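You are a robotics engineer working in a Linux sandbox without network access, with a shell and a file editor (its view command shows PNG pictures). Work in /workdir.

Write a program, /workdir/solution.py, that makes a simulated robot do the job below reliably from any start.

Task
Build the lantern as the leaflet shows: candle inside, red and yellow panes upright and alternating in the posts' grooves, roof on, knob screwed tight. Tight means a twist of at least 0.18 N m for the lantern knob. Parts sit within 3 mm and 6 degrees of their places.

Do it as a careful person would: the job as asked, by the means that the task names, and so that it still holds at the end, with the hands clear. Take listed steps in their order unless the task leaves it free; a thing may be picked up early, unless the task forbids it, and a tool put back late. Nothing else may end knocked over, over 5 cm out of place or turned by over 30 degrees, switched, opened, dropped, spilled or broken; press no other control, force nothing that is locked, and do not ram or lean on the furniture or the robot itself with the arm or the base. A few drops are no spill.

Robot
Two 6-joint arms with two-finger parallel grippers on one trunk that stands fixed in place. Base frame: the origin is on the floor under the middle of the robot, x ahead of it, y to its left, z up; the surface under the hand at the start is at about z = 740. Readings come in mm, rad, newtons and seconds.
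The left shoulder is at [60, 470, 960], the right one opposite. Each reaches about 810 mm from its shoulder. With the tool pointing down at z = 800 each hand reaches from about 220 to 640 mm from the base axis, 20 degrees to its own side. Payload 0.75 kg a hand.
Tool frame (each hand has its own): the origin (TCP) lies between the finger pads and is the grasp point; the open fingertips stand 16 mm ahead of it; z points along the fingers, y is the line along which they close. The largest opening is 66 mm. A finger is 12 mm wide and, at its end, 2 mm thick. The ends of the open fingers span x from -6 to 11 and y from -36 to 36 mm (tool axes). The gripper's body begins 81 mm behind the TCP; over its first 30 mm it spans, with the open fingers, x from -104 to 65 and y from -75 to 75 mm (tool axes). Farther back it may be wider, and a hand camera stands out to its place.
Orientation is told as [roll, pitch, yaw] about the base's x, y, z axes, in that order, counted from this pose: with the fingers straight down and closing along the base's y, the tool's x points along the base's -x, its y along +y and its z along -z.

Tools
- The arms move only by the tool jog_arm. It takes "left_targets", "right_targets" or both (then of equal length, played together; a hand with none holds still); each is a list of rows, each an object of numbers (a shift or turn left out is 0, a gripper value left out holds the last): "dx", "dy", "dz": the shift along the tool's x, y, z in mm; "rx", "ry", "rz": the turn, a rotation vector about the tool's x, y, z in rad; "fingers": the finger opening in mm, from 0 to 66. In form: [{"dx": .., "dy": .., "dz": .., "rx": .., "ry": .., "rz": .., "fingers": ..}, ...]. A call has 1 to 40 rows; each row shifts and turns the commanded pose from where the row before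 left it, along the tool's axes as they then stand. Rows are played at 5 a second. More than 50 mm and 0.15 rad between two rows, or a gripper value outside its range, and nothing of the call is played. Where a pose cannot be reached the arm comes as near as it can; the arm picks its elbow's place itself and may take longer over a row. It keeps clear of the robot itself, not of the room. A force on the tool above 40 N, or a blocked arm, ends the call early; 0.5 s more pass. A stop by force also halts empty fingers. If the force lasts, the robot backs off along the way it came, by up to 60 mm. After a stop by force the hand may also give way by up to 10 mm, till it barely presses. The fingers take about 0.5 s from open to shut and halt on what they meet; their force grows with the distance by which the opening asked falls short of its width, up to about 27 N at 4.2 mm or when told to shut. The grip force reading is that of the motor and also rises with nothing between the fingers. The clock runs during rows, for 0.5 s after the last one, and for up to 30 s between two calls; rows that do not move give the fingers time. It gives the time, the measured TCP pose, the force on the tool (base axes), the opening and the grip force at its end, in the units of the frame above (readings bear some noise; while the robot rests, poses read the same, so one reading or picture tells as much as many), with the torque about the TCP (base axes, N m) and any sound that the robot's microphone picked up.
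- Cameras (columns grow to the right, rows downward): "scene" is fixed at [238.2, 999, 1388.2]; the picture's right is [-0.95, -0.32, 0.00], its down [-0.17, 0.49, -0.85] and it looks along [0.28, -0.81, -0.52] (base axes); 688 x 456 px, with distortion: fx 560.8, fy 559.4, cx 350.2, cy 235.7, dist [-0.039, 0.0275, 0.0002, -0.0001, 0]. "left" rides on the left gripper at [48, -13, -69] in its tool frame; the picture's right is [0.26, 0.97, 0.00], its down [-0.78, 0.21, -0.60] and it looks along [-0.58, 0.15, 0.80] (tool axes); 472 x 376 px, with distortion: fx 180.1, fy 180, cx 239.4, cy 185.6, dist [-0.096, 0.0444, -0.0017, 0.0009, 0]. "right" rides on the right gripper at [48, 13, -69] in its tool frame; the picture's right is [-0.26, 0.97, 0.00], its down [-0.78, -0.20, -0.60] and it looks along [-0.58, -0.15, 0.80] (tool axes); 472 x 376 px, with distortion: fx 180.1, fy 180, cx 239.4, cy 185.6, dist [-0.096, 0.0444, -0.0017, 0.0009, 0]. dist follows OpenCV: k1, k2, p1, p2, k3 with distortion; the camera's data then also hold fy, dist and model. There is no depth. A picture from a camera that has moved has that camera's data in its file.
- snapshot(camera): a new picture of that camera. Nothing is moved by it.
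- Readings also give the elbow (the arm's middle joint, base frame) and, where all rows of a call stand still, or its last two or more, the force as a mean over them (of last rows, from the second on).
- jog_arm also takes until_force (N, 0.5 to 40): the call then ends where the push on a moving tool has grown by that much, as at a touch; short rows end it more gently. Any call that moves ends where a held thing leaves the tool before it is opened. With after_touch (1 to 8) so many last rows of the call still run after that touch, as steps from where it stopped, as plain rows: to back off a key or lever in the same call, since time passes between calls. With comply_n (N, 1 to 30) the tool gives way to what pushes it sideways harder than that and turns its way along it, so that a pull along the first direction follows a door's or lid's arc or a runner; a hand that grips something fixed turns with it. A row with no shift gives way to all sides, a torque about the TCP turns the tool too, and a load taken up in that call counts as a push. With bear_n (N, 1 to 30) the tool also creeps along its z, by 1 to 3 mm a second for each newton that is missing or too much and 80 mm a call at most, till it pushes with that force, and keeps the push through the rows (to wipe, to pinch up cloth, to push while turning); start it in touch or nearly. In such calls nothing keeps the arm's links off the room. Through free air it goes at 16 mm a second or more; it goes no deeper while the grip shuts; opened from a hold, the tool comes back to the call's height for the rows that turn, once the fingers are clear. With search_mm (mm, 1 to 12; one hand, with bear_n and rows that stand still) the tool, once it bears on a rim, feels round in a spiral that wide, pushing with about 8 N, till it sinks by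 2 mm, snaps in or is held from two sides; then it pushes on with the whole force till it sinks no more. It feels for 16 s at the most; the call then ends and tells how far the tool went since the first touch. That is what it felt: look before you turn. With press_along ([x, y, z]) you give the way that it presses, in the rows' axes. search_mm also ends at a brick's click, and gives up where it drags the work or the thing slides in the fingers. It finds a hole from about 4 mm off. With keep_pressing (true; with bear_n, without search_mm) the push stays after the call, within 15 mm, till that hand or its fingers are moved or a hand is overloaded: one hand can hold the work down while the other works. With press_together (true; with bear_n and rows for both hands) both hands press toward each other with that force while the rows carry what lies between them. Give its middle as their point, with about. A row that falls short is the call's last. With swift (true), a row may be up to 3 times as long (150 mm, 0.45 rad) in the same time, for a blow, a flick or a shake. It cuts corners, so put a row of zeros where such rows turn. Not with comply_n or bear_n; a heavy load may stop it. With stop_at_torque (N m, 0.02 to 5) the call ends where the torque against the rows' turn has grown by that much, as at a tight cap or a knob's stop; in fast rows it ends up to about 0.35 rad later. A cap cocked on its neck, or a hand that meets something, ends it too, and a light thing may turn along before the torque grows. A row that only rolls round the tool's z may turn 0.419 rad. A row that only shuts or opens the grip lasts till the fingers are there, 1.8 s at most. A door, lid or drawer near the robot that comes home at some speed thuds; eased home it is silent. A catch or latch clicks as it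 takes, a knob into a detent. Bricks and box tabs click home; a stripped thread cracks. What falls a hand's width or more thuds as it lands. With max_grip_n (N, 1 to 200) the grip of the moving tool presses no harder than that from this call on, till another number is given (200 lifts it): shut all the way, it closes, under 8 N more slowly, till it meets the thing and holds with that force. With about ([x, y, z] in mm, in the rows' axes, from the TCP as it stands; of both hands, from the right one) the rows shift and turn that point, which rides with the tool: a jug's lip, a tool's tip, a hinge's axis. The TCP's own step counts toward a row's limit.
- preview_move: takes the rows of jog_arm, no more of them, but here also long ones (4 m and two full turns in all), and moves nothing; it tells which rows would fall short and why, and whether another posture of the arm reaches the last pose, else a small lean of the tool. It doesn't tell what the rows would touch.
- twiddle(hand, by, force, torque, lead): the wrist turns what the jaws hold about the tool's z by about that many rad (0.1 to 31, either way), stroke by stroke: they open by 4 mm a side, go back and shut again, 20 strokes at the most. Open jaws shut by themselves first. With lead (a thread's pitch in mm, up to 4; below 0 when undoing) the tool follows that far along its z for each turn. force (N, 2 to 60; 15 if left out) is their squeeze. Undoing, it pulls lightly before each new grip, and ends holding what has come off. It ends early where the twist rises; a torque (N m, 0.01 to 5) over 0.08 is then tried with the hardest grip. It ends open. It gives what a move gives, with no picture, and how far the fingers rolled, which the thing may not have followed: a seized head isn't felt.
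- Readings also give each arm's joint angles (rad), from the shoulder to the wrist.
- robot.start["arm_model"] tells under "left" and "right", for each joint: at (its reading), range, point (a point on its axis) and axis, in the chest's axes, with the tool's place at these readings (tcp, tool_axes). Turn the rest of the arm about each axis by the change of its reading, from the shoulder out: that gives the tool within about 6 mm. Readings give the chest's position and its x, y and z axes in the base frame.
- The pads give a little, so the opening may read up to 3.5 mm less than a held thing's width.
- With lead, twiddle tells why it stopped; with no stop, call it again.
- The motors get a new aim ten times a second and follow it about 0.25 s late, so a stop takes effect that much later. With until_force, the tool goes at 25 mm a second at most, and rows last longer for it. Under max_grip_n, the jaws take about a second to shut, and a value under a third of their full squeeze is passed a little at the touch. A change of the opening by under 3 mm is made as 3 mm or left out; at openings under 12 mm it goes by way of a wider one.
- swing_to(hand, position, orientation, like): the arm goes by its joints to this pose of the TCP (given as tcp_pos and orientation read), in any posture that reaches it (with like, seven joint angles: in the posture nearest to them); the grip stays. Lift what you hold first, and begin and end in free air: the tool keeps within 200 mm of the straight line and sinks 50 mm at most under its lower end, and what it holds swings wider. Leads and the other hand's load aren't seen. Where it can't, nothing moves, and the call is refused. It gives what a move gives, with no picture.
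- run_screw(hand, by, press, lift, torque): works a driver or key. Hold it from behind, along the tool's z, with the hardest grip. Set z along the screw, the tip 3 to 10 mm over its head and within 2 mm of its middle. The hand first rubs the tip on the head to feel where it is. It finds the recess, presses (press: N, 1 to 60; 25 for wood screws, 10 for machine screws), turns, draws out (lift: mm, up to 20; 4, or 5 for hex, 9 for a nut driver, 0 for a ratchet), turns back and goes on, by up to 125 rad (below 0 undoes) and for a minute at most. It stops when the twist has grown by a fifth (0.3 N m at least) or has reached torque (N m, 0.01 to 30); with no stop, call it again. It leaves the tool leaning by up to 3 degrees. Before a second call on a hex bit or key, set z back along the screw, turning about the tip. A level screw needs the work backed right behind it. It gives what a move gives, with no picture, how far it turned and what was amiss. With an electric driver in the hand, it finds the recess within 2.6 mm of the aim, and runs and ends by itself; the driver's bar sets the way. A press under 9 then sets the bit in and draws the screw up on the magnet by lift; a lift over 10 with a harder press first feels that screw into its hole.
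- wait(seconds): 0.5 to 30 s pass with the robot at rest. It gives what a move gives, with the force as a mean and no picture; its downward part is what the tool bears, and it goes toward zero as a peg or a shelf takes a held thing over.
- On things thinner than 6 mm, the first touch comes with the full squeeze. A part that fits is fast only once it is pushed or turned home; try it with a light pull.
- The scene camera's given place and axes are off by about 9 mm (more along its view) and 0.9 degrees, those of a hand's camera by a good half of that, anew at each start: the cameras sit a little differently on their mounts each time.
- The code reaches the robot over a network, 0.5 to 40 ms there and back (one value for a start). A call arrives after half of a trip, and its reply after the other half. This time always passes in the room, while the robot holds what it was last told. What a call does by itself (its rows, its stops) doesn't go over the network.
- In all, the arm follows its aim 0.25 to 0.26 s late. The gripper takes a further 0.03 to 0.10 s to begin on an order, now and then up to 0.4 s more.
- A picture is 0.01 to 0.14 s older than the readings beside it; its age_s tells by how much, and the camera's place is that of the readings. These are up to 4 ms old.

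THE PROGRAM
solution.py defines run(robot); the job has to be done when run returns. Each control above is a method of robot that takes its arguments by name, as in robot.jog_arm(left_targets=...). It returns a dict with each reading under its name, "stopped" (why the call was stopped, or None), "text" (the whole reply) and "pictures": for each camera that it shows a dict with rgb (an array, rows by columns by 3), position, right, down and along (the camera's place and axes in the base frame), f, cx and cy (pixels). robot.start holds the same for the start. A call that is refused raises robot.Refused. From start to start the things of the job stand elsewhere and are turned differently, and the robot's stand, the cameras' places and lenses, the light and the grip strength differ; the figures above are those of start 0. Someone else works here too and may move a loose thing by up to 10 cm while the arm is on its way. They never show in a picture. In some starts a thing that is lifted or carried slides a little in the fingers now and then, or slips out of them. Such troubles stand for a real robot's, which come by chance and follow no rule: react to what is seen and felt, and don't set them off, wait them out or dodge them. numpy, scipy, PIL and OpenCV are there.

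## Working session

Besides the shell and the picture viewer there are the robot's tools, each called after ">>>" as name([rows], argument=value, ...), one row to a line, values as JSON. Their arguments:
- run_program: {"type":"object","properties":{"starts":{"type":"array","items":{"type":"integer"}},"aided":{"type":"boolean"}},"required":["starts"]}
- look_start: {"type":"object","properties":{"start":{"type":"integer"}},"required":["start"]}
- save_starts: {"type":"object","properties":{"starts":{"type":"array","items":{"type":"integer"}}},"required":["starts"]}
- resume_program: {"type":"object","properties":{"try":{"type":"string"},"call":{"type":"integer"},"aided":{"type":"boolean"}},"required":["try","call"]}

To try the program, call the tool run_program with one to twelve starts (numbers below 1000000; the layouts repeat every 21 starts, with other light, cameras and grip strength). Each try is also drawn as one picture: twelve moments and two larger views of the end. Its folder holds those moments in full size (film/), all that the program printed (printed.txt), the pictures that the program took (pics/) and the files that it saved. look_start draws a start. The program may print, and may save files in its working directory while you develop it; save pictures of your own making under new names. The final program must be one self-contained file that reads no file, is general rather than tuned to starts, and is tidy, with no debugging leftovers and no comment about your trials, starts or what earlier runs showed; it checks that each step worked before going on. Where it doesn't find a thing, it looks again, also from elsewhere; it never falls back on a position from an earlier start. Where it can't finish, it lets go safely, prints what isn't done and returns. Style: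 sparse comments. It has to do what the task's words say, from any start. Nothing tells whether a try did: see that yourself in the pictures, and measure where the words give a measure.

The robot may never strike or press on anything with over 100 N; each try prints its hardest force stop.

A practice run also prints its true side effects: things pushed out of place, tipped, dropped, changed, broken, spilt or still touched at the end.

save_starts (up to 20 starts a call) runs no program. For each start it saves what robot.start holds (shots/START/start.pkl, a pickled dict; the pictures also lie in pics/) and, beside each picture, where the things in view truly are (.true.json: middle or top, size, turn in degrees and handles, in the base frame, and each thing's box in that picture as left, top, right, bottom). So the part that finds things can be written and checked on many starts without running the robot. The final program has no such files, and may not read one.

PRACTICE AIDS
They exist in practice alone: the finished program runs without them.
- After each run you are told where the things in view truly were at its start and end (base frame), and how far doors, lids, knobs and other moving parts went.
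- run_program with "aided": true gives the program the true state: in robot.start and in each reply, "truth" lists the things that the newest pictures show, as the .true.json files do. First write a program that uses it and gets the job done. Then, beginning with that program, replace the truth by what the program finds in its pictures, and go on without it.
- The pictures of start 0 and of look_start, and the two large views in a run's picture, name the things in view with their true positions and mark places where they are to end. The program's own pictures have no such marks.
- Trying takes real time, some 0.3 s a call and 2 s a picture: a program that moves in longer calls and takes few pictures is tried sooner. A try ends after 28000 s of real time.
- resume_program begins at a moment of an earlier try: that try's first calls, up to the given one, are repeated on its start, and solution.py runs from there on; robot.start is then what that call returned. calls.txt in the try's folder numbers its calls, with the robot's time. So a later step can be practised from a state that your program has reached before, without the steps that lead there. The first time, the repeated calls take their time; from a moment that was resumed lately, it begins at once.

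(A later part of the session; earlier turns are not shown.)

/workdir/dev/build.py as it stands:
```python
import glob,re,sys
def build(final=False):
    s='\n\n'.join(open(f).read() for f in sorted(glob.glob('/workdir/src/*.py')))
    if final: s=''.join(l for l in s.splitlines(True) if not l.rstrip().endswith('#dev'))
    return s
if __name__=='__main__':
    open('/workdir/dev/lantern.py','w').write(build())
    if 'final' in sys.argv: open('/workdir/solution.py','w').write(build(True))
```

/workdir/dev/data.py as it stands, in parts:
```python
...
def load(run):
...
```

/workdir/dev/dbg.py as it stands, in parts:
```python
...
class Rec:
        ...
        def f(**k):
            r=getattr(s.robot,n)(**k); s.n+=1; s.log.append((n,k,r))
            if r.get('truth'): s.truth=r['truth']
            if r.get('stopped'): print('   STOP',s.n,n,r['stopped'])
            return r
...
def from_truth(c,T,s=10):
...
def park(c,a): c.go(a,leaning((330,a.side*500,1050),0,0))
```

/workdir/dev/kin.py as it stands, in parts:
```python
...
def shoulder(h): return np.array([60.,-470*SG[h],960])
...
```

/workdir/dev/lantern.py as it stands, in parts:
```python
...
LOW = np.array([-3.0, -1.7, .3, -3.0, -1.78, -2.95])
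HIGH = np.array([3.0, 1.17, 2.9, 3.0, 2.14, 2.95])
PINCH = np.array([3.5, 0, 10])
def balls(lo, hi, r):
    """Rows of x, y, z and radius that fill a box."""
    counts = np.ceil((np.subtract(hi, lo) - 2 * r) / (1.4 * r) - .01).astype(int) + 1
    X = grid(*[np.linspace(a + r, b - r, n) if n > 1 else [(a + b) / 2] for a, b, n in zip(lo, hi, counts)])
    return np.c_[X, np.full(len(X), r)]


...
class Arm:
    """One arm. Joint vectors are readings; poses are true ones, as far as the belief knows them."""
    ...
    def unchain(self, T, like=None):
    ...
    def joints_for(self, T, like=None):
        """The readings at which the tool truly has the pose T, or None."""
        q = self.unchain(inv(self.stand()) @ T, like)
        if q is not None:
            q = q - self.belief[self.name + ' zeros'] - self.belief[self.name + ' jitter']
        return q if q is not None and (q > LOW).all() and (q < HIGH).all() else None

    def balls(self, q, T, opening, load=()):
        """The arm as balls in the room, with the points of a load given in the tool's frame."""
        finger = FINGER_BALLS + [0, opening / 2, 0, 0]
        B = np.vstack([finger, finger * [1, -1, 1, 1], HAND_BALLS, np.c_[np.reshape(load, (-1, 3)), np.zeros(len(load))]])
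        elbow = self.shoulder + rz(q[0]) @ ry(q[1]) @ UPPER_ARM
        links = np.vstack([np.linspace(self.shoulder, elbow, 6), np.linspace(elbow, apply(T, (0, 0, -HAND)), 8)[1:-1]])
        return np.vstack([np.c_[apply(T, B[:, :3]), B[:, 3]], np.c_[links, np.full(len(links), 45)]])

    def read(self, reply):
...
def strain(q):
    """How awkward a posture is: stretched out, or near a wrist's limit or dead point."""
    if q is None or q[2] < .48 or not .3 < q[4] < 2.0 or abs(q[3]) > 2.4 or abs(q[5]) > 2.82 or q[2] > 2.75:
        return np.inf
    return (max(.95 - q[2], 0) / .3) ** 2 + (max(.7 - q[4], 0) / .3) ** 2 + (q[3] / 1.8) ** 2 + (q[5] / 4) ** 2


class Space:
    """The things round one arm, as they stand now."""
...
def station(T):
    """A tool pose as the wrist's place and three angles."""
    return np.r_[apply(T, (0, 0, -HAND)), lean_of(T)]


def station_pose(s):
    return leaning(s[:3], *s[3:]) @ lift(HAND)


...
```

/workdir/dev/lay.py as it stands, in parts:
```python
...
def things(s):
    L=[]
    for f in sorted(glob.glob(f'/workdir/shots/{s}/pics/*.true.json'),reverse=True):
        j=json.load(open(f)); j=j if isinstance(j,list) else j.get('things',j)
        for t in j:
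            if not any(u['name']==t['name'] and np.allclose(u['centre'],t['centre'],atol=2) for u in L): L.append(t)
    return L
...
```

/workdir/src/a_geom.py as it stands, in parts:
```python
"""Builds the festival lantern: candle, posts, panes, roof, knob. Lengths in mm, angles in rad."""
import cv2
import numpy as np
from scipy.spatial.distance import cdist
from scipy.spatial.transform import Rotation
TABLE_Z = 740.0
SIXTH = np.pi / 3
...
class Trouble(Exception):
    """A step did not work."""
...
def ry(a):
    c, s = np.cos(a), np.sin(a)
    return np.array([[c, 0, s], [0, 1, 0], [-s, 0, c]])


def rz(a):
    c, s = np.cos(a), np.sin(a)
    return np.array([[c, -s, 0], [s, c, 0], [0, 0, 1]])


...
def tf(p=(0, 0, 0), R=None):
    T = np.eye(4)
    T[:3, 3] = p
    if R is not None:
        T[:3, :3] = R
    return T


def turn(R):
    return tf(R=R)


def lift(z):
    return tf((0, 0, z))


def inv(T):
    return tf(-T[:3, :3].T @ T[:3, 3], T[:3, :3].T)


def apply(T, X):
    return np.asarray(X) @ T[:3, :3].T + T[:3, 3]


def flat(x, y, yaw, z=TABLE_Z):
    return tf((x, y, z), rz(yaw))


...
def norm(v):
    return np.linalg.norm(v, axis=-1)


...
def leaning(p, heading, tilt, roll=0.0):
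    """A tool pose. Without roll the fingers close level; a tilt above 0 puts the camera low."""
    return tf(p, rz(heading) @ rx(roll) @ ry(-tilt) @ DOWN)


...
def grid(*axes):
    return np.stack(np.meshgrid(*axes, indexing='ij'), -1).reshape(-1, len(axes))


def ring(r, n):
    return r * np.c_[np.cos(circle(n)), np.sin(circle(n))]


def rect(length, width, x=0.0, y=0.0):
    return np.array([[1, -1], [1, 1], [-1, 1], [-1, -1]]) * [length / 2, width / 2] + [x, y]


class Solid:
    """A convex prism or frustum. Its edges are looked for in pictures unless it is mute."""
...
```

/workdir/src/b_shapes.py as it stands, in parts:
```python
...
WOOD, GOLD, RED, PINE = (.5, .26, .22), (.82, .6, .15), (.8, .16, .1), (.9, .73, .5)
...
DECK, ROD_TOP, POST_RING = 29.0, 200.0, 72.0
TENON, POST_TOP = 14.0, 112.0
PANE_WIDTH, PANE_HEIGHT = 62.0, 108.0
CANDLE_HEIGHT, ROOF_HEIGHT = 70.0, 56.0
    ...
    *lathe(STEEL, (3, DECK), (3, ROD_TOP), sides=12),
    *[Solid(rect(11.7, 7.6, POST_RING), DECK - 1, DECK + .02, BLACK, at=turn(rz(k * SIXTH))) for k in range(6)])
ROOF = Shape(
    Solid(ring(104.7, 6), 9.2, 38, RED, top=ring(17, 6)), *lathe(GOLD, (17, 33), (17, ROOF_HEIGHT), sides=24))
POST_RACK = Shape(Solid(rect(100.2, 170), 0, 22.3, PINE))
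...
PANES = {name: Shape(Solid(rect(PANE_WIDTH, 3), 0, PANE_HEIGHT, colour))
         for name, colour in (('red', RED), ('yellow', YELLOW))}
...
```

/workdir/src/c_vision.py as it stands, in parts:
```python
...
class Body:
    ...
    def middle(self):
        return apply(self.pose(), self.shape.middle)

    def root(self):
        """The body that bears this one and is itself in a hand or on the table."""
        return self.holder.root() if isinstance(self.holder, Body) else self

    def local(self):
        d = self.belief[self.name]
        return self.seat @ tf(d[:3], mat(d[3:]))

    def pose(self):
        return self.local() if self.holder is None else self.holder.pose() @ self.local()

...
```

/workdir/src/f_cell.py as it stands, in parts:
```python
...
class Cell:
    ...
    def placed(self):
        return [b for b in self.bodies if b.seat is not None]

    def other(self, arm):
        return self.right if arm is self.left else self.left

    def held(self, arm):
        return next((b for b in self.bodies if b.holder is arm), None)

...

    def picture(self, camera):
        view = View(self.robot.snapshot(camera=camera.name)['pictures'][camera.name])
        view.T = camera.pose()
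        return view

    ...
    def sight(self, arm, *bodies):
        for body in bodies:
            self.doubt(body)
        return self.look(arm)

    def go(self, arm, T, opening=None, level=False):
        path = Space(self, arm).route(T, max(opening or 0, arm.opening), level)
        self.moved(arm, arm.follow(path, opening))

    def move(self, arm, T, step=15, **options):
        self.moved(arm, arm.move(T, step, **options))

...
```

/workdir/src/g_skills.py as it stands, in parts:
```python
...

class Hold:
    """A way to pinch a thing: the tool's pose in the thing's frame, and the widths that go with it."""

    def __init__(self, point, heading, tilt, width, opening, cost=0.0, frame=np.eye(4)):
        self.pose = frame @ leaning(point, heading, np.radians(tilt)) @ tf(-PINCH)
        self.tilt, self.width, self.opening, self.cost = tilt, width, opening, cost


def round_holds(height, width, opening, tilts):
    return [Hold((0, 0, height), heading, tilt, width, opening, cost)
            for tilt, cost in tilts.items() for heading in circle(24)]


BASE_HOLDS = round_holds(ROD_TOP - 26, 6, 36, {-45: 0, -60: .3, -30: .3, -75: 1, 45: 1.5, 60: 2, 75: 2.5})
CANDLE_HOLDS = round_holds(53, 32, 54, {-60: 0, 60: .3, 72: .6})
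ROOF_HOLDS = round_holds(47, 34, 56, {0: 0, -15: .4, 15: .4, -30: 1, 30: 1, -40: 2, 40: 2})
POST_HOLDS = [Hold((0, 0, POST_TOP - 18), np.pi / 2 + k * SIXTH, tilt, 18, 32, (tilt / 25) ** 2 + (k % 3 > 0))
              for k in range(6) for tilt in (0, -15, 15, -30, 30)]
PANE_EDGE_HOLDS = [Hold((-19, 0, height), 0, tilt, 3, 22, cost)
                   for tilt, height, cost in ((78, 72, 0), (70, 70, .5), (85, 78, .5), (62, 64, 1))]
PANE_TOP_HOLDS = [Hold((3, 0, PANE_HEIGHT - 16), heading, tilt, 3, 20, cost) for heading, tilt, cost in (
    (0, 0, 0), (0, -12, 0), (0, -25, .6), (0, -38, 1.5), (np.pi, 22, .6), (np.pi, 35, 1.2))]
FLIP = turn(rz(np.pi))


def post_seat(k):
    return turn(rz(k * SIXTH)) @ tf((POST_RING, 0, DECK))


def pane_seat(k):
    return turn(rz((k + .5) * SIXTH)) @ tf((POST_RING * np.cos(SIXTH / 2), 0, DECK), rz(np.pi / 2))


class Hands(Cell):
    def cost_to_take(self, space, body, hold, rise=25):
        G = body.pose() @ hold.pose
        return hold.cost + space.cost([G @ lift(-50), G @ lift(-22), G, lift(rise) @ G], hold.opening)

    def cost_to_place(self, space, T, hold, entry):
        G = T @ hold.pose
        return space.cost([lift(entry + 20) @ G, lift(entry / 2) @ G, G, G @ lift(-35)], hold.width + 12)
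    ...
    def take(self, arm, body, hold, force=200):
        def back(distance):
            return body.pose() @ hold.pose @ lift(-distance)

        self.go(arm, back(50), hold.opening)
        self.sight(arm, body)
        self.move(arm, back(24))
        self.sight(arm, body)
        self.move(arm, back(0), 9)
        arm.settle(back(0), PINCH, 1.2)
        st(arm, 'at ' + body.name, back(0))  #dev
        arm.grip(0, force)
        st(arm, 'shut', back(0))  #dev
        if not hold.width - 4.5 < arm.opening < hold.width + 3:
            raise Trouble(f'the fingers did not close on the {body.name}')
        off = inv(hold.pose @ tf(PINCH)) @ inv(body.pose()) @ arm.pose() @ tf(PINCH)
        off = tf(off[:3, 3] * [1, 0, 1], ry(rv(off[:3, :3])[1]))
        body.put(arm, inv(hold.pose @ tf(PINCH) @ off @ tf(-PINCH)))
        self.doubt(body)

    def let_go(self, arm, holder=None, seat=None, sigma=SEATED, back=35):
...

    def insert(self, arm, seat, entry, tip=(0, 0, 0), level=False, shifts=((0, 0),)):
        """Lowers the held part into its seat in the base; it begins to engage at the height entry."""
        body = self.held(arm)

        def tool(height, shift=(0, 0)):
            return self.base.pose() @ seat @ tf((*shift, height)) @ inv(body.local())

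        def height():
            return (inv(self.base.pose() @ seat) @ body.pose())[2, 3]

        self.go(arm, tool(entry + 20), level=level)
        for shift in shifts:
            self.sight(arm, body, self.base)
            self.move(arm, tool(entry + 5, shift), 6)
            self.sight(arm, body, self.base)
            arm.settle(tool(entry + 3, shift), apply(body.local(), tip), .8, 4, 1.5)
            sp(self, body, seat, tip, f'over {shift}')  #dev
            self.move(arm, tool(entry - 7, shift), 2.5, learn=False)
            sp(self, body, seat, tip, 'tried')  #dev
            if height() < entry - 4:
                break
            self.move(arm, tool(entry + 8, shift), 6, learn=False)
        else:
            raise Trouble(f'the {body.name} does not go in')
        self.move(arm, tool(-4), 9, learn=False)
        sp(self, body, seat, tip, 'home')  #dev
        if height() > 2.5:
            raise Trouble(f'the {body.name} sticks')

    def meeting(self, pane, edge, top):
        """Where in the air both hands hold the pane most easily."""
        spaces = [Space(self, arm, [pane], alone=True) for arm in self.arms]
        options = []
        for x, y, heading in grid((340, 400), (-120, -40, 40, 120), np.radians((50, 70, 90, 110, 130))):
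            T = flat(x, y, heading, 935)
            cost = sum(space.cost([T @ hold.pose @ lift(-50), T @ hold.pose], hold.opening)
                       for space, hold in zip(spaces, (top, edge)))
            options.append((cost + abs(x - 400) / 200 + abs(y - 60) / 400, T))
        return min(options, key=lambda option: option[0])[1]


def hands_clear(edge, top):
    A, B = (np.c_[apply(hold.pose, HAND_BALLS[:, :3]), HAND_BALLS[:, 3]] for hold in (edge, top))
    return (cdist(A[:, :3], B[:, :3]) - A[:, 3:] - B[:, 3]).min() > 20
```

```bash
cd /workdir; python3 - <<'E'
s=open('src/g_skills.py').read()
i=s.index('class Hold:'); j=s.index('def post_seat')
s=s[:i]+'''class Hold:
    """A way to pinch a thing: the tool's pose in the thing's frame, and the widths that go with it."""

    def __init__(self, point, heading, tilt, width, opening, cost=0.0):
        self.pose = leaning(point, heading, np.radians(tilt)) @ tf(-PINCH)
        self.tilt, self.width, self.opening, self.cost = tilt, width, opening, cost


class Plan:
    """A hold, turned by one of the thing's symmetries, and where it takes the thing."""

    def __init__(self, cost, arm, body, hold, spin, target, index):
        self.cost, self.arm, self.body, self.hold, self.index = cost, arm, body, hold, index
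        self.spin = turn(rz(spin))
        self.pose, self.target = self.spin @ hold.pose, target @ inv(self.spin)


def cheapest(plans):
    return min((plan for plan in plans if plan), key=lambda plan: plan.cost, default=None)


def round_holds(height, width, opening, tilts, headings=(0,)):
    return [Hold((0, 0, height), heading, tilt, width, opening, cost)
            for tilt, cost in tilts.items() for heading in headings]


BASE_HOLDS = round_holds(ROD_TOP - 26, 6, 36, {-45: 0, -60: .3, -30: .3, -75: 1, 45: 2, 60: 2.5, 75: 3}, circle(3) / 6)
ROOF_HOLDS = round_holds(47, 34, 56, {0: 0, -15: .4, 15: .4, -30: 1, 30: 1, -42: 2, 42: 2}, circle(3) / 6)
CANDLE_HOLDS = round_holds(55, 32, 54, {-60: 0, 60: .3, 72: .6})
CANDLE_TOP_HOLDS = round_holds(55, 32, 54, {0: 0, -25: 0, 25: 0, -45: .2, 45: .2})
KNOB_TOP_HOLDS = round_holds(11, 28, 48, {0: 0})
KNOB_UPRIGHT_HOLDS = round_holds(12, 28, 48, {0: 0, -20: .2, 20: .2, -36: .6, 42: .6})
KNOB_RAISING_HOLDS = round_holds(11.5, 28, 44, {49: 0, -39: .5})
KNOB_LYING_HOLDS = [Hold((0, 0, 10), np.pi * (tilt < 0), tilt, 28, 42, abs(abs(tilt) - 90) / 60)
                    for tilt in (90, -90, 70, -70, 110, -110, 52, -45, 135, -128)]
POST_HOLDS = [Hold((0, 0, POST_TOP - 18), np.pi / 2 + k * SIXTH, tilt, 18, 32, (tilt / 25) ** 2 + (k % 3 > 0))
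              for k in range(6) for tilt in (0, -15, 15, -30, 30)]
PANE_EDGE_HOLDS = [Hold((-19, 0, height), 0, tilt, 3, 22, cost)
                   for tilt, height, cost in ((78, 72, 0), (70, 70, .5), (85, 78, .5), (62, 64, 1), (55, 60, 2))]
PANE_TOP_HOLDS = [Hold((3, 0, PANE_HEIGHT - 16), heading, tilt, 3, 20, cost) for heading, tilt, cost in (
    (0, 0, 0), (0, -12, 0), (0, -25, .6), (0, -38, 1.5), (np.pi, 22, .6), (np.pi, 35, 1.2))]
FLIP = turn(rz(np.pi))


'''+s[j:]
i=s.index('    def cost_to_take'); j=s.index('        self.sight(arm, body)\n')
s=s[:i]+'''    def cost_to_take(self, space, G, hold):
        return (hold.cost + 6 * abs(G[2, 1])
                + space.cost([G @ lift(-50), G @ lift(-22), G, lift(25) @ G], hold.opening))

    def cost_to_place(self, space, G, hold, entry):
        return space.cost([lift(entry + 20) @ G, lift(entry / 2) @ G, G, G @ lift(-35)], hold.width + 12)

    def choose(self, arm, body, holds, spins, targets, entry=10):
        """The easiest plan to bring the body to one of the (cost, pose) targets, or None."""
        before = Space(self, arm, alone=True)
        after = Space(self, arm, [b for b in self.bodies if body in (b, b.root())], alone=True)
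        picks = [min((self.cost_to_take(before, body.pose() @ turn(rz(spin)) @ hold.pose, hold), k, spin)
                     for spin in circle(spins)) for k, hold in enumerate(holds)]
        best, bound = None, np.inf
        order = np.argsort([cost for cost, _ in targets], kind='stable')
        for first, k, spin in sorted(picks):
            for i in order:
                cost, T = targets[i]
                if first + cost >= bound - .2:
                    break
                total = first + cost + self.cost_to_place(after, T @ holds[k].pose, holds[k], entry)
                if total < bound:
                    best, bound = Plan(total, arm, body, holds[k], spin, T, i), total
        return best

    def take(self, plan):
        arm, body, hold = plan.arm, plan.body, plan.hold
        print('take', arm.name, body.name, f'cost {plan.cost:.1f} tilt {hold.tilt} to', plan.target[:3, 3].round())  #dev

        def back(distance):
            return body.pose() @ plan.pose @ lift(-distance)

        self.go(arm, back(50), hold.opening)
'''+s[j:]
s=s.replace("arm.grip(0, force)","arm.grip(0)").replace("inv(hold.pose @ tf(PINCH)) @ inv(body","inv(plan.pose @ tf(PINCH)) @ inv(body").replace("inv(hold.pose @ tf(PINCH) @ off","inv(plan.pose @ tf(PINCH) @ off")
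s=s.replace('''        return min(options, key=lambda option: option[0])[1]''','''        return min(options, key=lambda option: option[0])''')
s=s.replace('''    def insert(self, arm, seat, entry, tip=(0, 0, 0), level=False, shifts=((0, 0),)):''','''    def set_down(self, arm, T, level=False):
        body = self.held(arm)
        self.go(arm, lift(30) @ T @ inv(body.local()), level=level)
        self.sight(arm, body)
        self.move(arm, lift(-1) @ T @ inv(body.local()), 5, learn=False)
        self.let_go(arm, None, T)

    def insert(self, arm, seat, entry, tip=(0, 0, 0), level=False, shifts=((0, 0),)):''')
open('src/g_skills.py','w').write(s)
s=open('src/b_shapes.py').read()
s=s.replace("""(17, ROOF_HEIGHT), sides=24))""","""(17, ROOF_HEIGHT), sides=24),
    *[Solid(rect(14, 5, 105), 3, 16, GOLD, at=turn(rz(a)), mute=True) for a in circle(6)])""")
s=s.replace("at=turn(rz(k * SIXTH))) for k in range(6)])","at=turn(rz(a))) for a in circle(6)])")
open('src/b_shapes.py','w').write(s)
s=open('src/f_cell.py').read()
s=s.replace('''    def picture(self''','''    def floor_gaps(self, points, ignore):
        """How far points on the table are from the things that stand on it."""
        gaps = np.full(points.shape[:-1], 500.0)
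        for body in self.placed():
            if body.holder is None and body not in ignore:
                sides = ConvexHull(apply(body.pose(), body.shape.corners)[:, :2]).equations
                gaps = np.minimum(gaps, (points @ sides[:, :2].T + sides[:, 2]).max(-1))
        return gaps

    def picture(self''')
s=s.replace('''    def go(self, arm, T, opening=None, level=False):
''','''    def park(self, arm):
        T = leaning((330, arm.side * 520, 1050), 0, 0)
        if norm(arm.pose()[:3, 3] - T[:3, 3]) > 40:
            self.go(arm, T)

    def go(self, arm, T, opening=None, level=False):
''')
open('src/f_cell.py','w').write(s)
E
sed -i 's/^from scipy.spatial.distance import cdist/from scipy.spatial import ConvexHull\nfrom scipy.spatial.distance import cdist/' src/a_geom.py
cat > src/i_job.py <<'E'
# ---------------------------------------------------------------- the job

ROOF_SEAT = DECK + POST_TOP - 8
KNOB_SEAT = ROOF_SEAT + ROOF_HEIGHT


def lying_knob(x, y, yaw):
    return flat(x, y, yaw, TABLE_Z + 14) @ turn(ry(np.pi / 2)) @ lift(-20)


class Job(Hands):
    site = None

    def reach(self, arm, xy):
        return norm(np.asarray(xy)[..., :2] - arm.shoulder[:2])

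    def use(self, arm):
        self.park(self.other(arm))

    def shift(self, plan):
        if plan is None:
            raise Trouble('a part is out of reach')
        level = plan.body is self.base
        self.use(plan.arm)
        self.take(plan)
        self.move(plan.arm, lift(38 if level else 25) @ plan.arm.pose(), 8, learn=False)
        self.set_down(plan.arm, plan.target, level)

    # Where things go on the table

    def site_cost(self, T):
        """How hard the left arm finds the work on a base that stands at T."""
        def posture(pose, hold, entry):
            return hold.cost + max(strain(self.left.joints_for(lift(h) @ pose @ hold.pose)) for h in (0, entry + 25))

        panes = [min(posture(T @ pane_seat(k) @ flip, hold, POST_TOP)
                     for flip in (np.eye(4), FLIP) for hold in PANE_TOP_HOLDS) for k in range(6)]
        return max(panes) + np.mean(panes)

    def sites(self):
        """Free places for the base within easy reach of the left arm, as (cost, pose)."""
        (x0, y0), (x1, y1) = self.span
        S = grid(np.arange(x0 + 52, x1 - 100, 12), np.arange(y0 + 100, y1 + 60, 12), circle(6) / 6)
        S = S[(self.reach(self.left, S) < 545) & (self.reach(self.left, S) > 300)]
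        corners = ring(100, 6)
        rim = np.linspace(corners, np.roll(corners, 1, 0), 5, endpoint=False).reshape(-1, 2) @ [1, 1j]
        rims = (S[:, :2] @ [1, 1j])[:, None] + rim * np.exp(1j * S[:, 2:])
        small = [b for b in (self.candle, self.knob) if b.holder is None]
        room = self.floor_gaps(np.stack([rims.real, rims.imag], -1), [self.base, *small]).min(1)
        room = np.minimum(room, self.floor_gaps(S[:, :2], [self.base, *small]))
        cost = ((np.maximum(40 - room, 0) / 16) ** 2 + norm(S[:, :2] - self.base.pose()[:2, 3]) / 250
                + np.maximum(x0 + 80 - S[:, 0], 0) / 30 + np.maximum(S[:, 1] + 60 - y1, 0) / 60
                + sum(2.5 * (norm(S[:, :2] - b.middle()[:2]) < 135) for b in small))
        guess = np.where(room > 11, cost + (np.maximum(self.reach(self.left, S) - 450, 0) / 35) ** 2, np.inf)
        best = [k for k in np.argsort(guess)[:60] if guess[k] < np.inf]
        return [(cost[k] + self.site_cost(flat(*S[k])), flat(*S[k])) for k in best]

    def spots(self, body, arm, goal):
        """Free places that the arm can serve, better the more room they have and the nearer the goal arm is."""
        (x0, y0), (x1, y1) = self.span
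        size = 100 if body is self.base else 22
        S = grid(np.arange(x0 + size * .6 + 15, x1 - size, 30), np.arange(y0 + size, y1 - size, 30))
        room = self.floor_gaps(S, [body]) - size
        if self.site is not None and body is not self.base:
            room = np.minimum(room, norm(S - self.site[:2, 3]) - 100 - size)
        cost = ((np.maximum((40 if body is self.base else 100) - room, 0) / 45) ** 2
                + np.maximum(self.reach(goal, S) - 500, 0) / 45 + np.maximum(self.reach(arm, S) - 620, 0) / 60
                + np.maximum(380 - self.reach(goal, S), 0) / 45 + norm(S - body.middle()[:2]) / 600)
        cost[(room < 20) | (self.reach(arm, S) > 750)] = np.inf
        chosen = []
        for k in np.argsort(cost):
            if cost[k] < np.inf and len(chosen) < 12 and all(norm(S[k] - xy) > 50 for _, xy in chosen):
                chosen.append((cost[k], S[k]))
        return chosen

    def relay(self, body, holds, spins, rest=flat, goal=None, arms=None, yaws=12):
        return cheapest(self.choose(arm, body, holds, spins, [
            (cost, rest(*xy, yaw)) for cost, xy in self.spots(body, arm, goal or self.left) for yaw in circle(yaws)])
            for arm in arms or self.arms)

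    def knob_stands(self):
        return self.knob.pose()[2, 2] > .9

    def knob_relay(self):
        """One step towards an upright knob near the left arm."""
        if self.knob_stands():
            return self.relay(self.knob, KNOB_UPRIGHT_HOLDS, 24)
        raising = self.relay(self.knob, KNOB_RAISING_HOLDS, 24)
        if raising and raising.cost < 8:
            return raising
        turning = []
        for arm in self.arms:
            space, targets = Space(self, arm, [self.knob], alone=True), []
            for cost, xy in self.spots(self.knob, arm, arm):
                for yaw in circle(12):
                    T, hold = lying_knob(*xy, yaw), KNOB_RAISING_HOLDS[0]
                    targets.append((cost + self.cost_to_take(space, T @ hold.pose, hold), T))
            turning.append(self.choose(arm, self.knob, KNOB_LYING_HOLDS, 24, targets))
        return cheapest([raising, *turning])

    def candle_relay(self):
        return self.relay(self.candle, CANDLE_TOP_HOLDS + CANDLE_HOLDS, 24)

    # The steps

    def place_base(self):
        sites = [site for site in self.sites() if site[0] < np.inf]
        if not sites:
            raise Trouble('there is no room for the base within reach')
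        cost, self.site = min(sites, key=lambda site: site[0])
        print('site', self.site[:2, 3], f'cost {cost:.1f} now {self.site_cost(self.base.pose()):.1f}')  #dev
        for body, relay in ((self.candle, self.candle_relay), (self.knob, self.knob_relay)):
            if body.holder is None and norm(body.middle()[:2] - self.site[:2, 3]) < 135:
                return self.shift(relay())
        plan = self.choose(self.left, self.base, BASE_HOLDS, 6, [(0, self.site @ turn(rz(a))) for a in circle(6)])
        self.shift(plan or self.relay(self.base, BASE_HOLDS, 6, arms=[self.right], yaws=6))

    def mount_candle(self):
        seats = [(0, self.base.pose() @ lift(DECK) @ turn(rz(a))) for a in circle(24)]
        plan = cheapest(self.choose(arm, self.candle, CANDLE_HOLDS, 24, seats, ROD_TOP - DECK) for arm in self.arms)
        if plan is None or plan.cost > 9:
            return self.shift(self.candle_relay())
        self.fit(plan, ROD_TOP - DECK)

    def fit(self, plan, entry, tip=(0, 0, 0), level=False):
        if plan is None:
            raise Trouble('a part is out of reach')
        seat = inv(self.base.pose()) @ plan.target
        self.use(plan.arm)
        self.take(plan)
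        self.move(plan.arm, lift(25) @ plan.arm.pose(), 8, learn=False)
        self.insert(plan.arm, seat, entry, tip, level)
        self.let_go(plan.arm, self.base, seat)

    def free_seats(self, parts, seat):
        taken = [p.seat[:3, 3] for p in parts if p.holder is self.base]
        return [k for k in range(6) if all(norm(seat(k)[:3, 3] - p) > 20 for p in taken)]

    def mount_post(self):
        far = min(self.free_seats(self.posts, post_seat),
                  key=lambda k: -self.reach(self.left, (self.base.pose() @ post_seat(k))[:3, 3]))
        target = [(0, self.base.pose() @ post_seat(far))]
        self.fit(cheapest(self.choose(self.left, post, POST_HOLDS, 1, target, TENON)
                          for post in self.posts if post.holder is not self.base), TENON, (0, 0, -TENON))

    def mount_pane(self):
        free, options = self.free_seats(self.panes, pane_seat), []
        right, left = Space(self, self.right, alone=True), Space(self, self.left, alone=True)
        seats = [(self.cost_to_place(left, self.base.pose() @ pane_seat(k) @ flip @ top.pose, top, POST_TOP) + top.cost,
                  k, pane_seat(k) @ flip, top) for k in free for flip in (np.eye(4), FLIP) for top in PANE_TOP_HOLDS]
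        for pane in self.panes:
            for spin, edge in [(s, e) for s in (0, np.pi) for e in PANE_EDGE_HOLDS if pane.holder is not self.base]:
                cost = self.cost_to_take(right, pane.pose() @ turn(rz(spin)) @ edge.pose, edge)
                options += [(cost + more, pane, spin, edge, seat, top) for more, k, seat, top in seats
                            if cost + more < np.inf and (pane.shape is PANES['red']) == (k % 2 == 0)
                            and hands_clear(edge, top)]
        if not options:
            raise Trouble('no pane is within reach')
        cost, pane, spin, edge, seat, top = min(options, key=lambda option: option[0])
        meeting = self.meeting(pane, edge, top)[1]
        giving, taking = Plan(cost, self.right, pane, edge, spin, meeting, 0), Plan(cost, self.left, pane, top, spin, seat, 0)
        self.take(giving)
        self.move(self.right, lift(25) @ self.right.pose(), 8, learn=False)
        self.go(self.right, giving.target @ inv(pane.local()))
        self.take(taking)
        self.right.grip(24)
        self.move(self.right, self.right.pose() @ lift(-55), 15)
        self.insert(self.left, taking.target, POST_TOP)
        self.let_go(self.left, self.base, taking.target)

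    def mount_roof(self):
        seats = [(0, self.base.pose() @ lift(ROOF_SEAT) @ turn(rz(a))) for a in circle(6)]
        self.fit(self.choose(self.left, self.roof, ROOF_HOLDS, 6, seats, 60), ROD_TOP - ROOF_SEAT - 25, level=True)

    def mount_knob(self):
        seats = [(0, self.base.pose() @ lift(KNOB_SEAT) @ turn(rz(a))) for a in circle(12)]
        plan = self.choose(self.left, self.knob, KNOB_TOP_HOLDS, 12, seats) if self.knob_stands() else None
        if plan is None or plan.cost > 6:
            return self.shift(self.knob_relay())
        self.fit(plan, ROD_TOP - KNOB_SEAT)

    def next_step(self):
        def loose(parts):
            return any(part.holder is not self.base for part in parts)

        if self.site_cost(self.base.pose()) > (3 if self.site is None else 9):
            return self.place_base
        for parts, step in (([self.candle], self.mount_candle), (self.posts, self.mount_post),
                            (self.panes, self.mount_pane), ([self.roof], self.mount_roof), ([self.knob], self.mount_knob)):
            if loose(parts):
                return step
        return None
E
python3 - <<'E'
s=open('/workdir/src/g_skills.py').read()
s=s.replace('def hands_clear','@lru_cache(None)\ndef hands_clear')
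open('/workdir/src/g_skills.py','w').write(s)
s=open('/workdir/src/a_geom.py').read()
s=s.replace('import cv2\n','from functools import lru_cache\n\nimport cv2\n')
open('/workdir/src/a_geom.py','w').write(s)
E
python3 dev/build.py; cat > dev/mock.py <<'E'
import os; os.environ['OMP_NUM_THREADS']=os.environ['OPENBLAS_NUM_THREADS']='1'
from dbg import *; import lay,sys,io,contextlib,traceback
class Fake:
    Refused=Exception
    def __init__(s,st): s.start=st
rows=[0]
def follow(a,path,fingers=None,**k):
    a.q=np.array(path[-1]); rows[0]+=len(path)+3
    if fingers is not None: a.opening=fingers
def grip(a,o,force=200): a.opening=o if o else a.want; rows[0]+=6
Arm.follow=follow; Arm.grip=grip; Arm.settle=lambda *a,**k:True
LN.st=LN.sp=lambda *a:None
tk=Job.take
def take(c,p,*a,**k): p.arm.want=p.hold.width; return tk(c,p,*a,**k)
Job.take=take; Job.look=lambda *a,**k:None
def one(s,jit=0):
    c=Job(Fake(pickle.load(open(f'/workdir/shots/{s}/start.pkl','rb')))); from_truth(c,lay.things(s)); rows[0]=0
    for a in c.arms: a.q=a.joints_for(leaning((330,a.side*520,1050),0,0))
    out=io.StringIO(); t0=time.time(); res='ok'
    with contextlib.redirect_stdout(out):
        try:
            for n in range(30):
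                step=c.next_step()
                if step is None: break
                step()
            else: res='LOOP'
        except Trouble as e: res=f'FAIL {step.__name__} {e} @'+'/'.join(f'{f.name}' for f in traceback.extract_tb(e.__traceback__)[2:])
    L=out.getvalue().splitlines()
    def short(l):
        w=l.split()
        if w[0]=='site': return l
        if w[0]!='take': return l
        i=w.index('cost'); big=w[2] in('post','pane')
        return '' if big and float(w[i+1])<3.5 else f"{w[1][0]}:{w[2]} {w[i+1]}/{w[i+3]}"+('' if big else '>'+''.join(w[i+5:]).replace('.',',').strip('[],'))
    print(s,res,f'cpu{time.time()-t0:.0f} move{rows[0]/5:.0f}s |',' '.join(filter(None,map(short,L))),flush=True)
if __name__=='__main__':
    from multiprocessing import Pool
    S=[int(a) for a in sys.argv[1:]] or range(20)
    with Pool(2) as p: p.map(one,S,1)
E
cd dev; timeout 550 python3 mock.py
```

```text
1 FAIL mount_candle the left arm finds no free way @fit/take/take/go/route cpu3 move19s | site [451.36 187.36] cost 0.9 now inf l:base 0.6/-45>451,187,740 l:candle 1.2/-60>451,187,769
0 FAIL mount_candle the left arm finds no free way @shift/use/park/go/route cpu5 move30s | site [475.67 566.45] cost 3.2 now inf l:base 0.5/-45>476,566,740
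2 FAIL place_base the left arm finds no free way @shift/set_down/go/route cpu5 move15s | site [349.46  77.5 ] cost 1.2 now inf l:base 0.6/-45>349,77,740
4 FAIL mount_candle a part is out of reach @shift cpu1 move18s | site [415.46 128.4 ] cost 1.5 now inf l:base 0.7/-45>415,128,740
3 LOOP cpu6 move485s | site [441.63 182.38] cost 1.1 now inf l:base 0.6/-45>442,182,740 r:candle 8.3/-45>562,-46,740 r:candle 6.2/25>562,-46,740 r:candle 6.2/25>562,-46,740 r:candle 6.2/25>562,-46,740 r:candle 6.2/25>562,-46,740 r:candle 6.2/25>562,-46,740 r:candle 6.2/25>562,-46,740 r:candle 6.2/25>562,-46,740 r:candle 6.2/25>562,-46,740 r:candle 6.2/25>562,-46,740 r:candle 6.2/25>562,-46,740 r:candle 6.2/25>562,-46,740 r:candle 6.2/25>562,-46,740 r:candle 6.2/25>562,-46,740 r:candle 6.2/25>562,-46,740 r:candle 6.2/25>562,-46,740 r:candle 6.2/25>562,-46,740 r:candle 6.2/25>562,-46,740 r:candle 6.2/25>562,-46,740 r:candle 6.2/25>562,-46,740 r:candle 6.2/25>562,-46,740 r:candle 6.2/25>562,-46,740 r:candle 6.2/25>562,-46,740 r:candle 6.2/25>562,-46,740 r:candle 6.2/25>562,-46,740 r:candle 6.2/25>562,-46,740 r:candle 6.2/25>562,-46,740 r:candle 6.2/25>562,-46,740 r:candle 6.2/25>562,-46,740
5 ok cpu6 move582s | site [440.03 514.67] cost 3.3 now inf l:base 0.5/-45>440,515,740 l:candle 2.9/-60>440,515,769 l:roof 0.6/15>440,515,873 r:knob 1.4/49>380,65,740 l:knob 0.1/0>440,515,929
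7 FAIL place_base a part is out of reach @shift cpu1 move0s | site [376.43 121.29] cost 3.2 now inf
6 FAIL place_base the left arm finds no free way @shift/set_down/go/route cpu8 move14s | site [475.09 612.12] cost 3.9 now inf l:base 0.6/-45>475,612,740
8 FAIL mount_pane no pane is within reach @ cpu4 move269s | site [418.9  496.54] cost 3.8 now inf l:base 0.6/-45>419,497,740 l:candle 1.3/-60>419,497,769
9 FAIL place_base the left arm finds no free way @shift/set_down/go/route cpu3 move14s | site [539.5  418.03] cost 6.2 now inf l:base 0.9/-45>540,418,740
10 FAIL mount_candle the left arm finds no free way @fit/take/take/go/route cpu5 move69s | site [469.19 279.66] cost 0.5 now 3.8 l:base 0.5/-45>469,280,740 r:candle 2.0/45>337,106,740 l:candle 1.3/-60>469,280,769
12 FAIL place_base the left arm finds no free way @shift/set_down/go/route cpu5 move14s | site [454.24 187.36] cost 1.6 now inf l:base 0.7/-45>454,187,740
11 FAIL mount_pane the right arm finds no free way @go/route cpu9 move231s | site [441.2 132.6] cost 2.4 now inf l:base 0.6/-45>441,133,740 l:candle 1.8/60>441,133,769
14 FAIL place_base the left arm finds no free way @shift/set_down/go/route cpu6 move12s | site [425.8  627.56] cost 2.5 now inf l:base 0.5/-45>426,628,740
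13 FAIL mount_pane the right arm finds no free way @go/route cpu7 move238s | site [408.27  54.36] cost 4.7 now inf l:base 0.7/-45>408,54,740 r:candle 1.9/60>408,54,769 l:post 4.1/-15
16 FAIL place_base the left arm finds no free way @shift/set_down/go/route cpu6 move14s | site [456.82 215.95] cost 1.0 now inf l:base 0.6/-45>457,216,740
15 FAIL mount_pane the right arm finds no free way @go/route cpu8 move294s | site [454.25 246.68] cost 0.5 now 3.5 l:base 0.5/-45>454,247,740 l:candle 4.4/45>358,121,740 l:candle 1.3/-60>454,247,769
18 FAIL mount_pane the left arm finds no free way @take/take/go/route cpu3 move262s | r:candle 3.2/60>411,180,769
19 LOOP cpu4 move396s | r:candle 7.5/25>577,-104,740 r:candle 6.8/25>577,-104,740 r:candle 6.8/25>577,-104,740 r:candle 6.8/25>577,-104,740 r:candle 6.8/25>577,-104,740 r:candle 6.8/25>577,-104,740 r:candle 6.8/25>577,-104,740 r:candle 6.8/25>577,-104,740 r:candle 6.8/25>577,-104,740 r:candle 6.8/25>577,-104,740 r:candle 6.8/25>577,-104,740 r:candle 6.8/25>577,-104,740 r:candle 6.8/25>577,-104,740 r:candle 6.8/25>577,-104,740 r:candle 6.8/25>577,-104,740 r:candle 6.8/25>577,-104,740 r:candle 6.8/25>577,-104,740 r:candle 6.8/25>577,-104,740 r:candle 6.8/25>577,-104,740 r:candle 6.8/25>577,-104,740 r:candle 6.8/25>577,-104,740 r:candle 6.8/25>577,-104,740 r:candle 6.8/25>577,-104,740 r:candle 6.8/25>577,-104,740 r:candle 6.8/25>577,-104,740 r:candle 6.8/25>577,-104,740 r:candle 6.8/25>577,-104,740 r:candle 6.8/25>577,-104,740 r:candle 6.8/25>577,-104,740 r:candle 6.8/25>577,-104,740
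17 LOOP cpu11 move448s | site [435.29 205.2 ] cost 0.6 now inf l:base 0.5/-45>435,205,740 r:candle 8.6/0>375,-329,740 r:candle 8.3/0>375,-329,740 r:candle 8.3/0>375,-329,740 r:candle 8.3/0>375,-329,740 r:candle 8.3/0>375,-329,740 r:candle 8.3/0>375,-329,740 r:candle 8.3/0>375,-329,740 r:candle 8.3/0>375,-329,740 r:candle 8.3/0>375,-329,740 r:candle 8.3/0>375,-329,740 r:candle 8.3/0>375,-329,740 r:candle 8.3/0>375,-329,740 r:candle 8.3/0>375,-329,740 r:candle 8.3/0>375,-329,740 r:candle 8.3/0>375,-329,740 r:candle 8.3/0>375,-329,740 r:candle 8.3/0>375,-329,740 r:candle 8.3/0>375,-329,740 r:candle 8.3/0>375,-329,740 r:candle 8.3/0>375,-329,740 r:candle 8.3/0>375,-329,740 r:candle 8.3/0>375,-329,740 r:candle 8.3/0>375,-329,740 r:candle 8.3/0>375,-329,740 r:candle 8.3/0>375,-329,740 r:candle 8.3/0>375,-329,740 r:candle 8.3/0>375,-329,740 r:candle 8.3/0>375,-329,740 r:candle 8.3/0>375,-329,740
```

```bash
cd /workdir/dev; cat > dr.py <<'E'
from mock import *
import collections
src=open('lantern.py').read()
rt=Space.route
def trace(self, stations, opening, ends):
    last=self.arm.q
    for n,(a,b) in enumerate(zip(stations,stations[1:])):
        for sh in np.linspace(0,1,25):
            T=station_pose(a+sh*(b-a)); q=self.arm.joints_for(T)
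            if q is None: why[f'{n}/{len(stations)-1} ik {self.arm.unchain(T)}'[:4]+' ik '+str(None if self.arm.unchain(T) is None else np.flatnonzero((self.arm.unchain(T)<LOW)|(self.arm.unchain(T)>HIGH)))]+=1; return
            if q[4]<.15: why[f'{n}/{len(stations)-1} sing']+=1; return
            B=self.arm.balls(q,T,opening,self.load); g=self.gaps(B); gone=[norm(B[:,:3]-e[:,:3]).max() for e,_ in ends]
            if g.min()<min(14,*[r-1.5+.15*f for (_,r),f in zip(ends,gone)]): why[f'{n}/{len(stations)-1} hit ball{g.argmin()}']+=1; return
    why['end']+=1
def route(self,goal,opening,level=False):
    global why
    try: return rt(self,goal,opening,level)
    except Trouble:
        why=collections.Counter(); t=Space.trace; Space.trace=trace
        try: rt(self,goal,opening,level)
        except Trouble: pass
        Space.trace=t; print(self.arm.q,self.arm.joints_for(goal),station(self.arm.pose()),station(goal),why.most_common(5),file=sys.stderr); raise
Space.route=route
for s in sys.argv[1:]: one(int(s))
E
python3 dr.py 1 0 2 10 11 18 2>&1 | cut -c1-420
```

```text
[-0.31  0.79  0.92 -0.67  1.84 -1.05] [-1.26  1.06  0.97  0.65  1.94  0.68] [ 585.81  300.17 1083.55    0.7    -0.79    0.  ] [231.44 -62.64 921.82  -1.97  -1.05   0.  ] [('1/7  ik [4]', 48), ('4/7  ik [4]', 31), ('3/7 hit ball44', 8), ('3/7 hit ball124', 7), ('3/7 hit ball47', 4)]
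1 FAIL mount_candle the left arm finds no free way @fit/take/take/go/route/route cpu8 move19s | site [451.36 187.36] cost 0.9 now inf l:base 0.6/-45>451,187,740 l:candle 1.2/-60>451,187,769
[ 0.5   0.75  1.01 -0.53  1.97 -0.78] [ 0.18 -0.28  1.9   0.    1.52  0.18] [ 535.7   731.37 1083.55    1.22   -0.79    0.  ] [ 330.   520.  1249.7   -0.     0.     0. ] [('0/7  ik [4]', 144), ('0/5  ik [4]', 5), ('0/1 hit ball26', 1)]
0 FAIL mount_candle the left arm finds no free way @shift/use/park/go/route/route cpu5 move30s | site [475.67 566.45] cost 3.2 now inf l:base 0.5/-45>476,566,740
[-1.23  0.72  1.02  0.8   1.43  1.48] [-0.65  0.67  1.12 -0.71  1.68 -1.13] [ 237.83  -38.08 1097.81   -2.84   -0.79   -0.  ] [ 480.01  152.88 1089.81    0.52   -0.79    0.  ] [('3/7  ik [4]', 68), ('3/7 hit ball222', 12), ('2/7  ik [4]', 7), ('3/7 hit ball266', 5), ('3/7 hit ball194', 4)]
2 FAIL place_base the left arm finds no free way @shift/set_down/go/route/route cpu22 move15s | site [349.46  77.5 ] cost 1.2 now inf l:base 0.6/-45>349,77,740
[ 0.18 -0.28  1.9   0.    1.52  0.18] [-1.35  0.98  1.15  0.83  1.71  0.81] [ 330.   520.  1249.7   -0.    -0.    -0. ] [177.12 -54.61 921.82  -2.36  -1.05   0.  ] [('4/7  ik [4]', 97), ('0/7  ik [4]', 24), ('3/7  ik [4]', 16), ('2/7  ik [4]', 7), ('2/5  ik [4]', 4)]
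10 FAIL mount_candle the left arm finds no free way @fit/take/take/go/route/route cpu13 move69s | site [469.19 279.66] cost 0.5 now 3.8 l:base 0.5/-45>469,280,740 r:candle 2.0/45>337,106,740 l:candle 1.3/-60>469,280,769
[-0.1   0.72  1.86  1.59  1.31 -2.62] [ 0.82  0.69  1.21  1.51  1.06 -1.84] [ 460.22 -508.25  891.86    1.33    1.36   -0.05] [ 416.4   -89.92 1054.02    1.92    1.36    0.  ] [('3/7 hit ball143', 29), ('6/7 hit ball152', 25), ('4/7 hit ball143', 20), ('4/7 hit ball131', 5), ('4/7 hit ball142', 5)]
11 FAIL mount_pane the right arm finds no free way @go/route/route cpu21 move231s | site [441.2 132.6] cost 2.4 now inf l:base 0.6/-45>441,133,740 l:candle 1.8/60>441,133,769
[-0.83  0.37  1.6   0.    1.17  0.27] [-0.89  0.31  1.06 -0.    1.77 -2.81] [ 358.39  145.9  1101.7    -1.1     0.      0.  ] [ 337.78  126.11 1286.7     1.92   -0.      0.  ] [('0/7 hit ball92', 144), ('0/5 hit ball92', 5), ('0/1 hit ball46', 1)]
18 FAIL mount_pane the left arm finds no free way @take/take/go/route/route cpu4 move262s | r:candle 3.2/60>411,180,769
```

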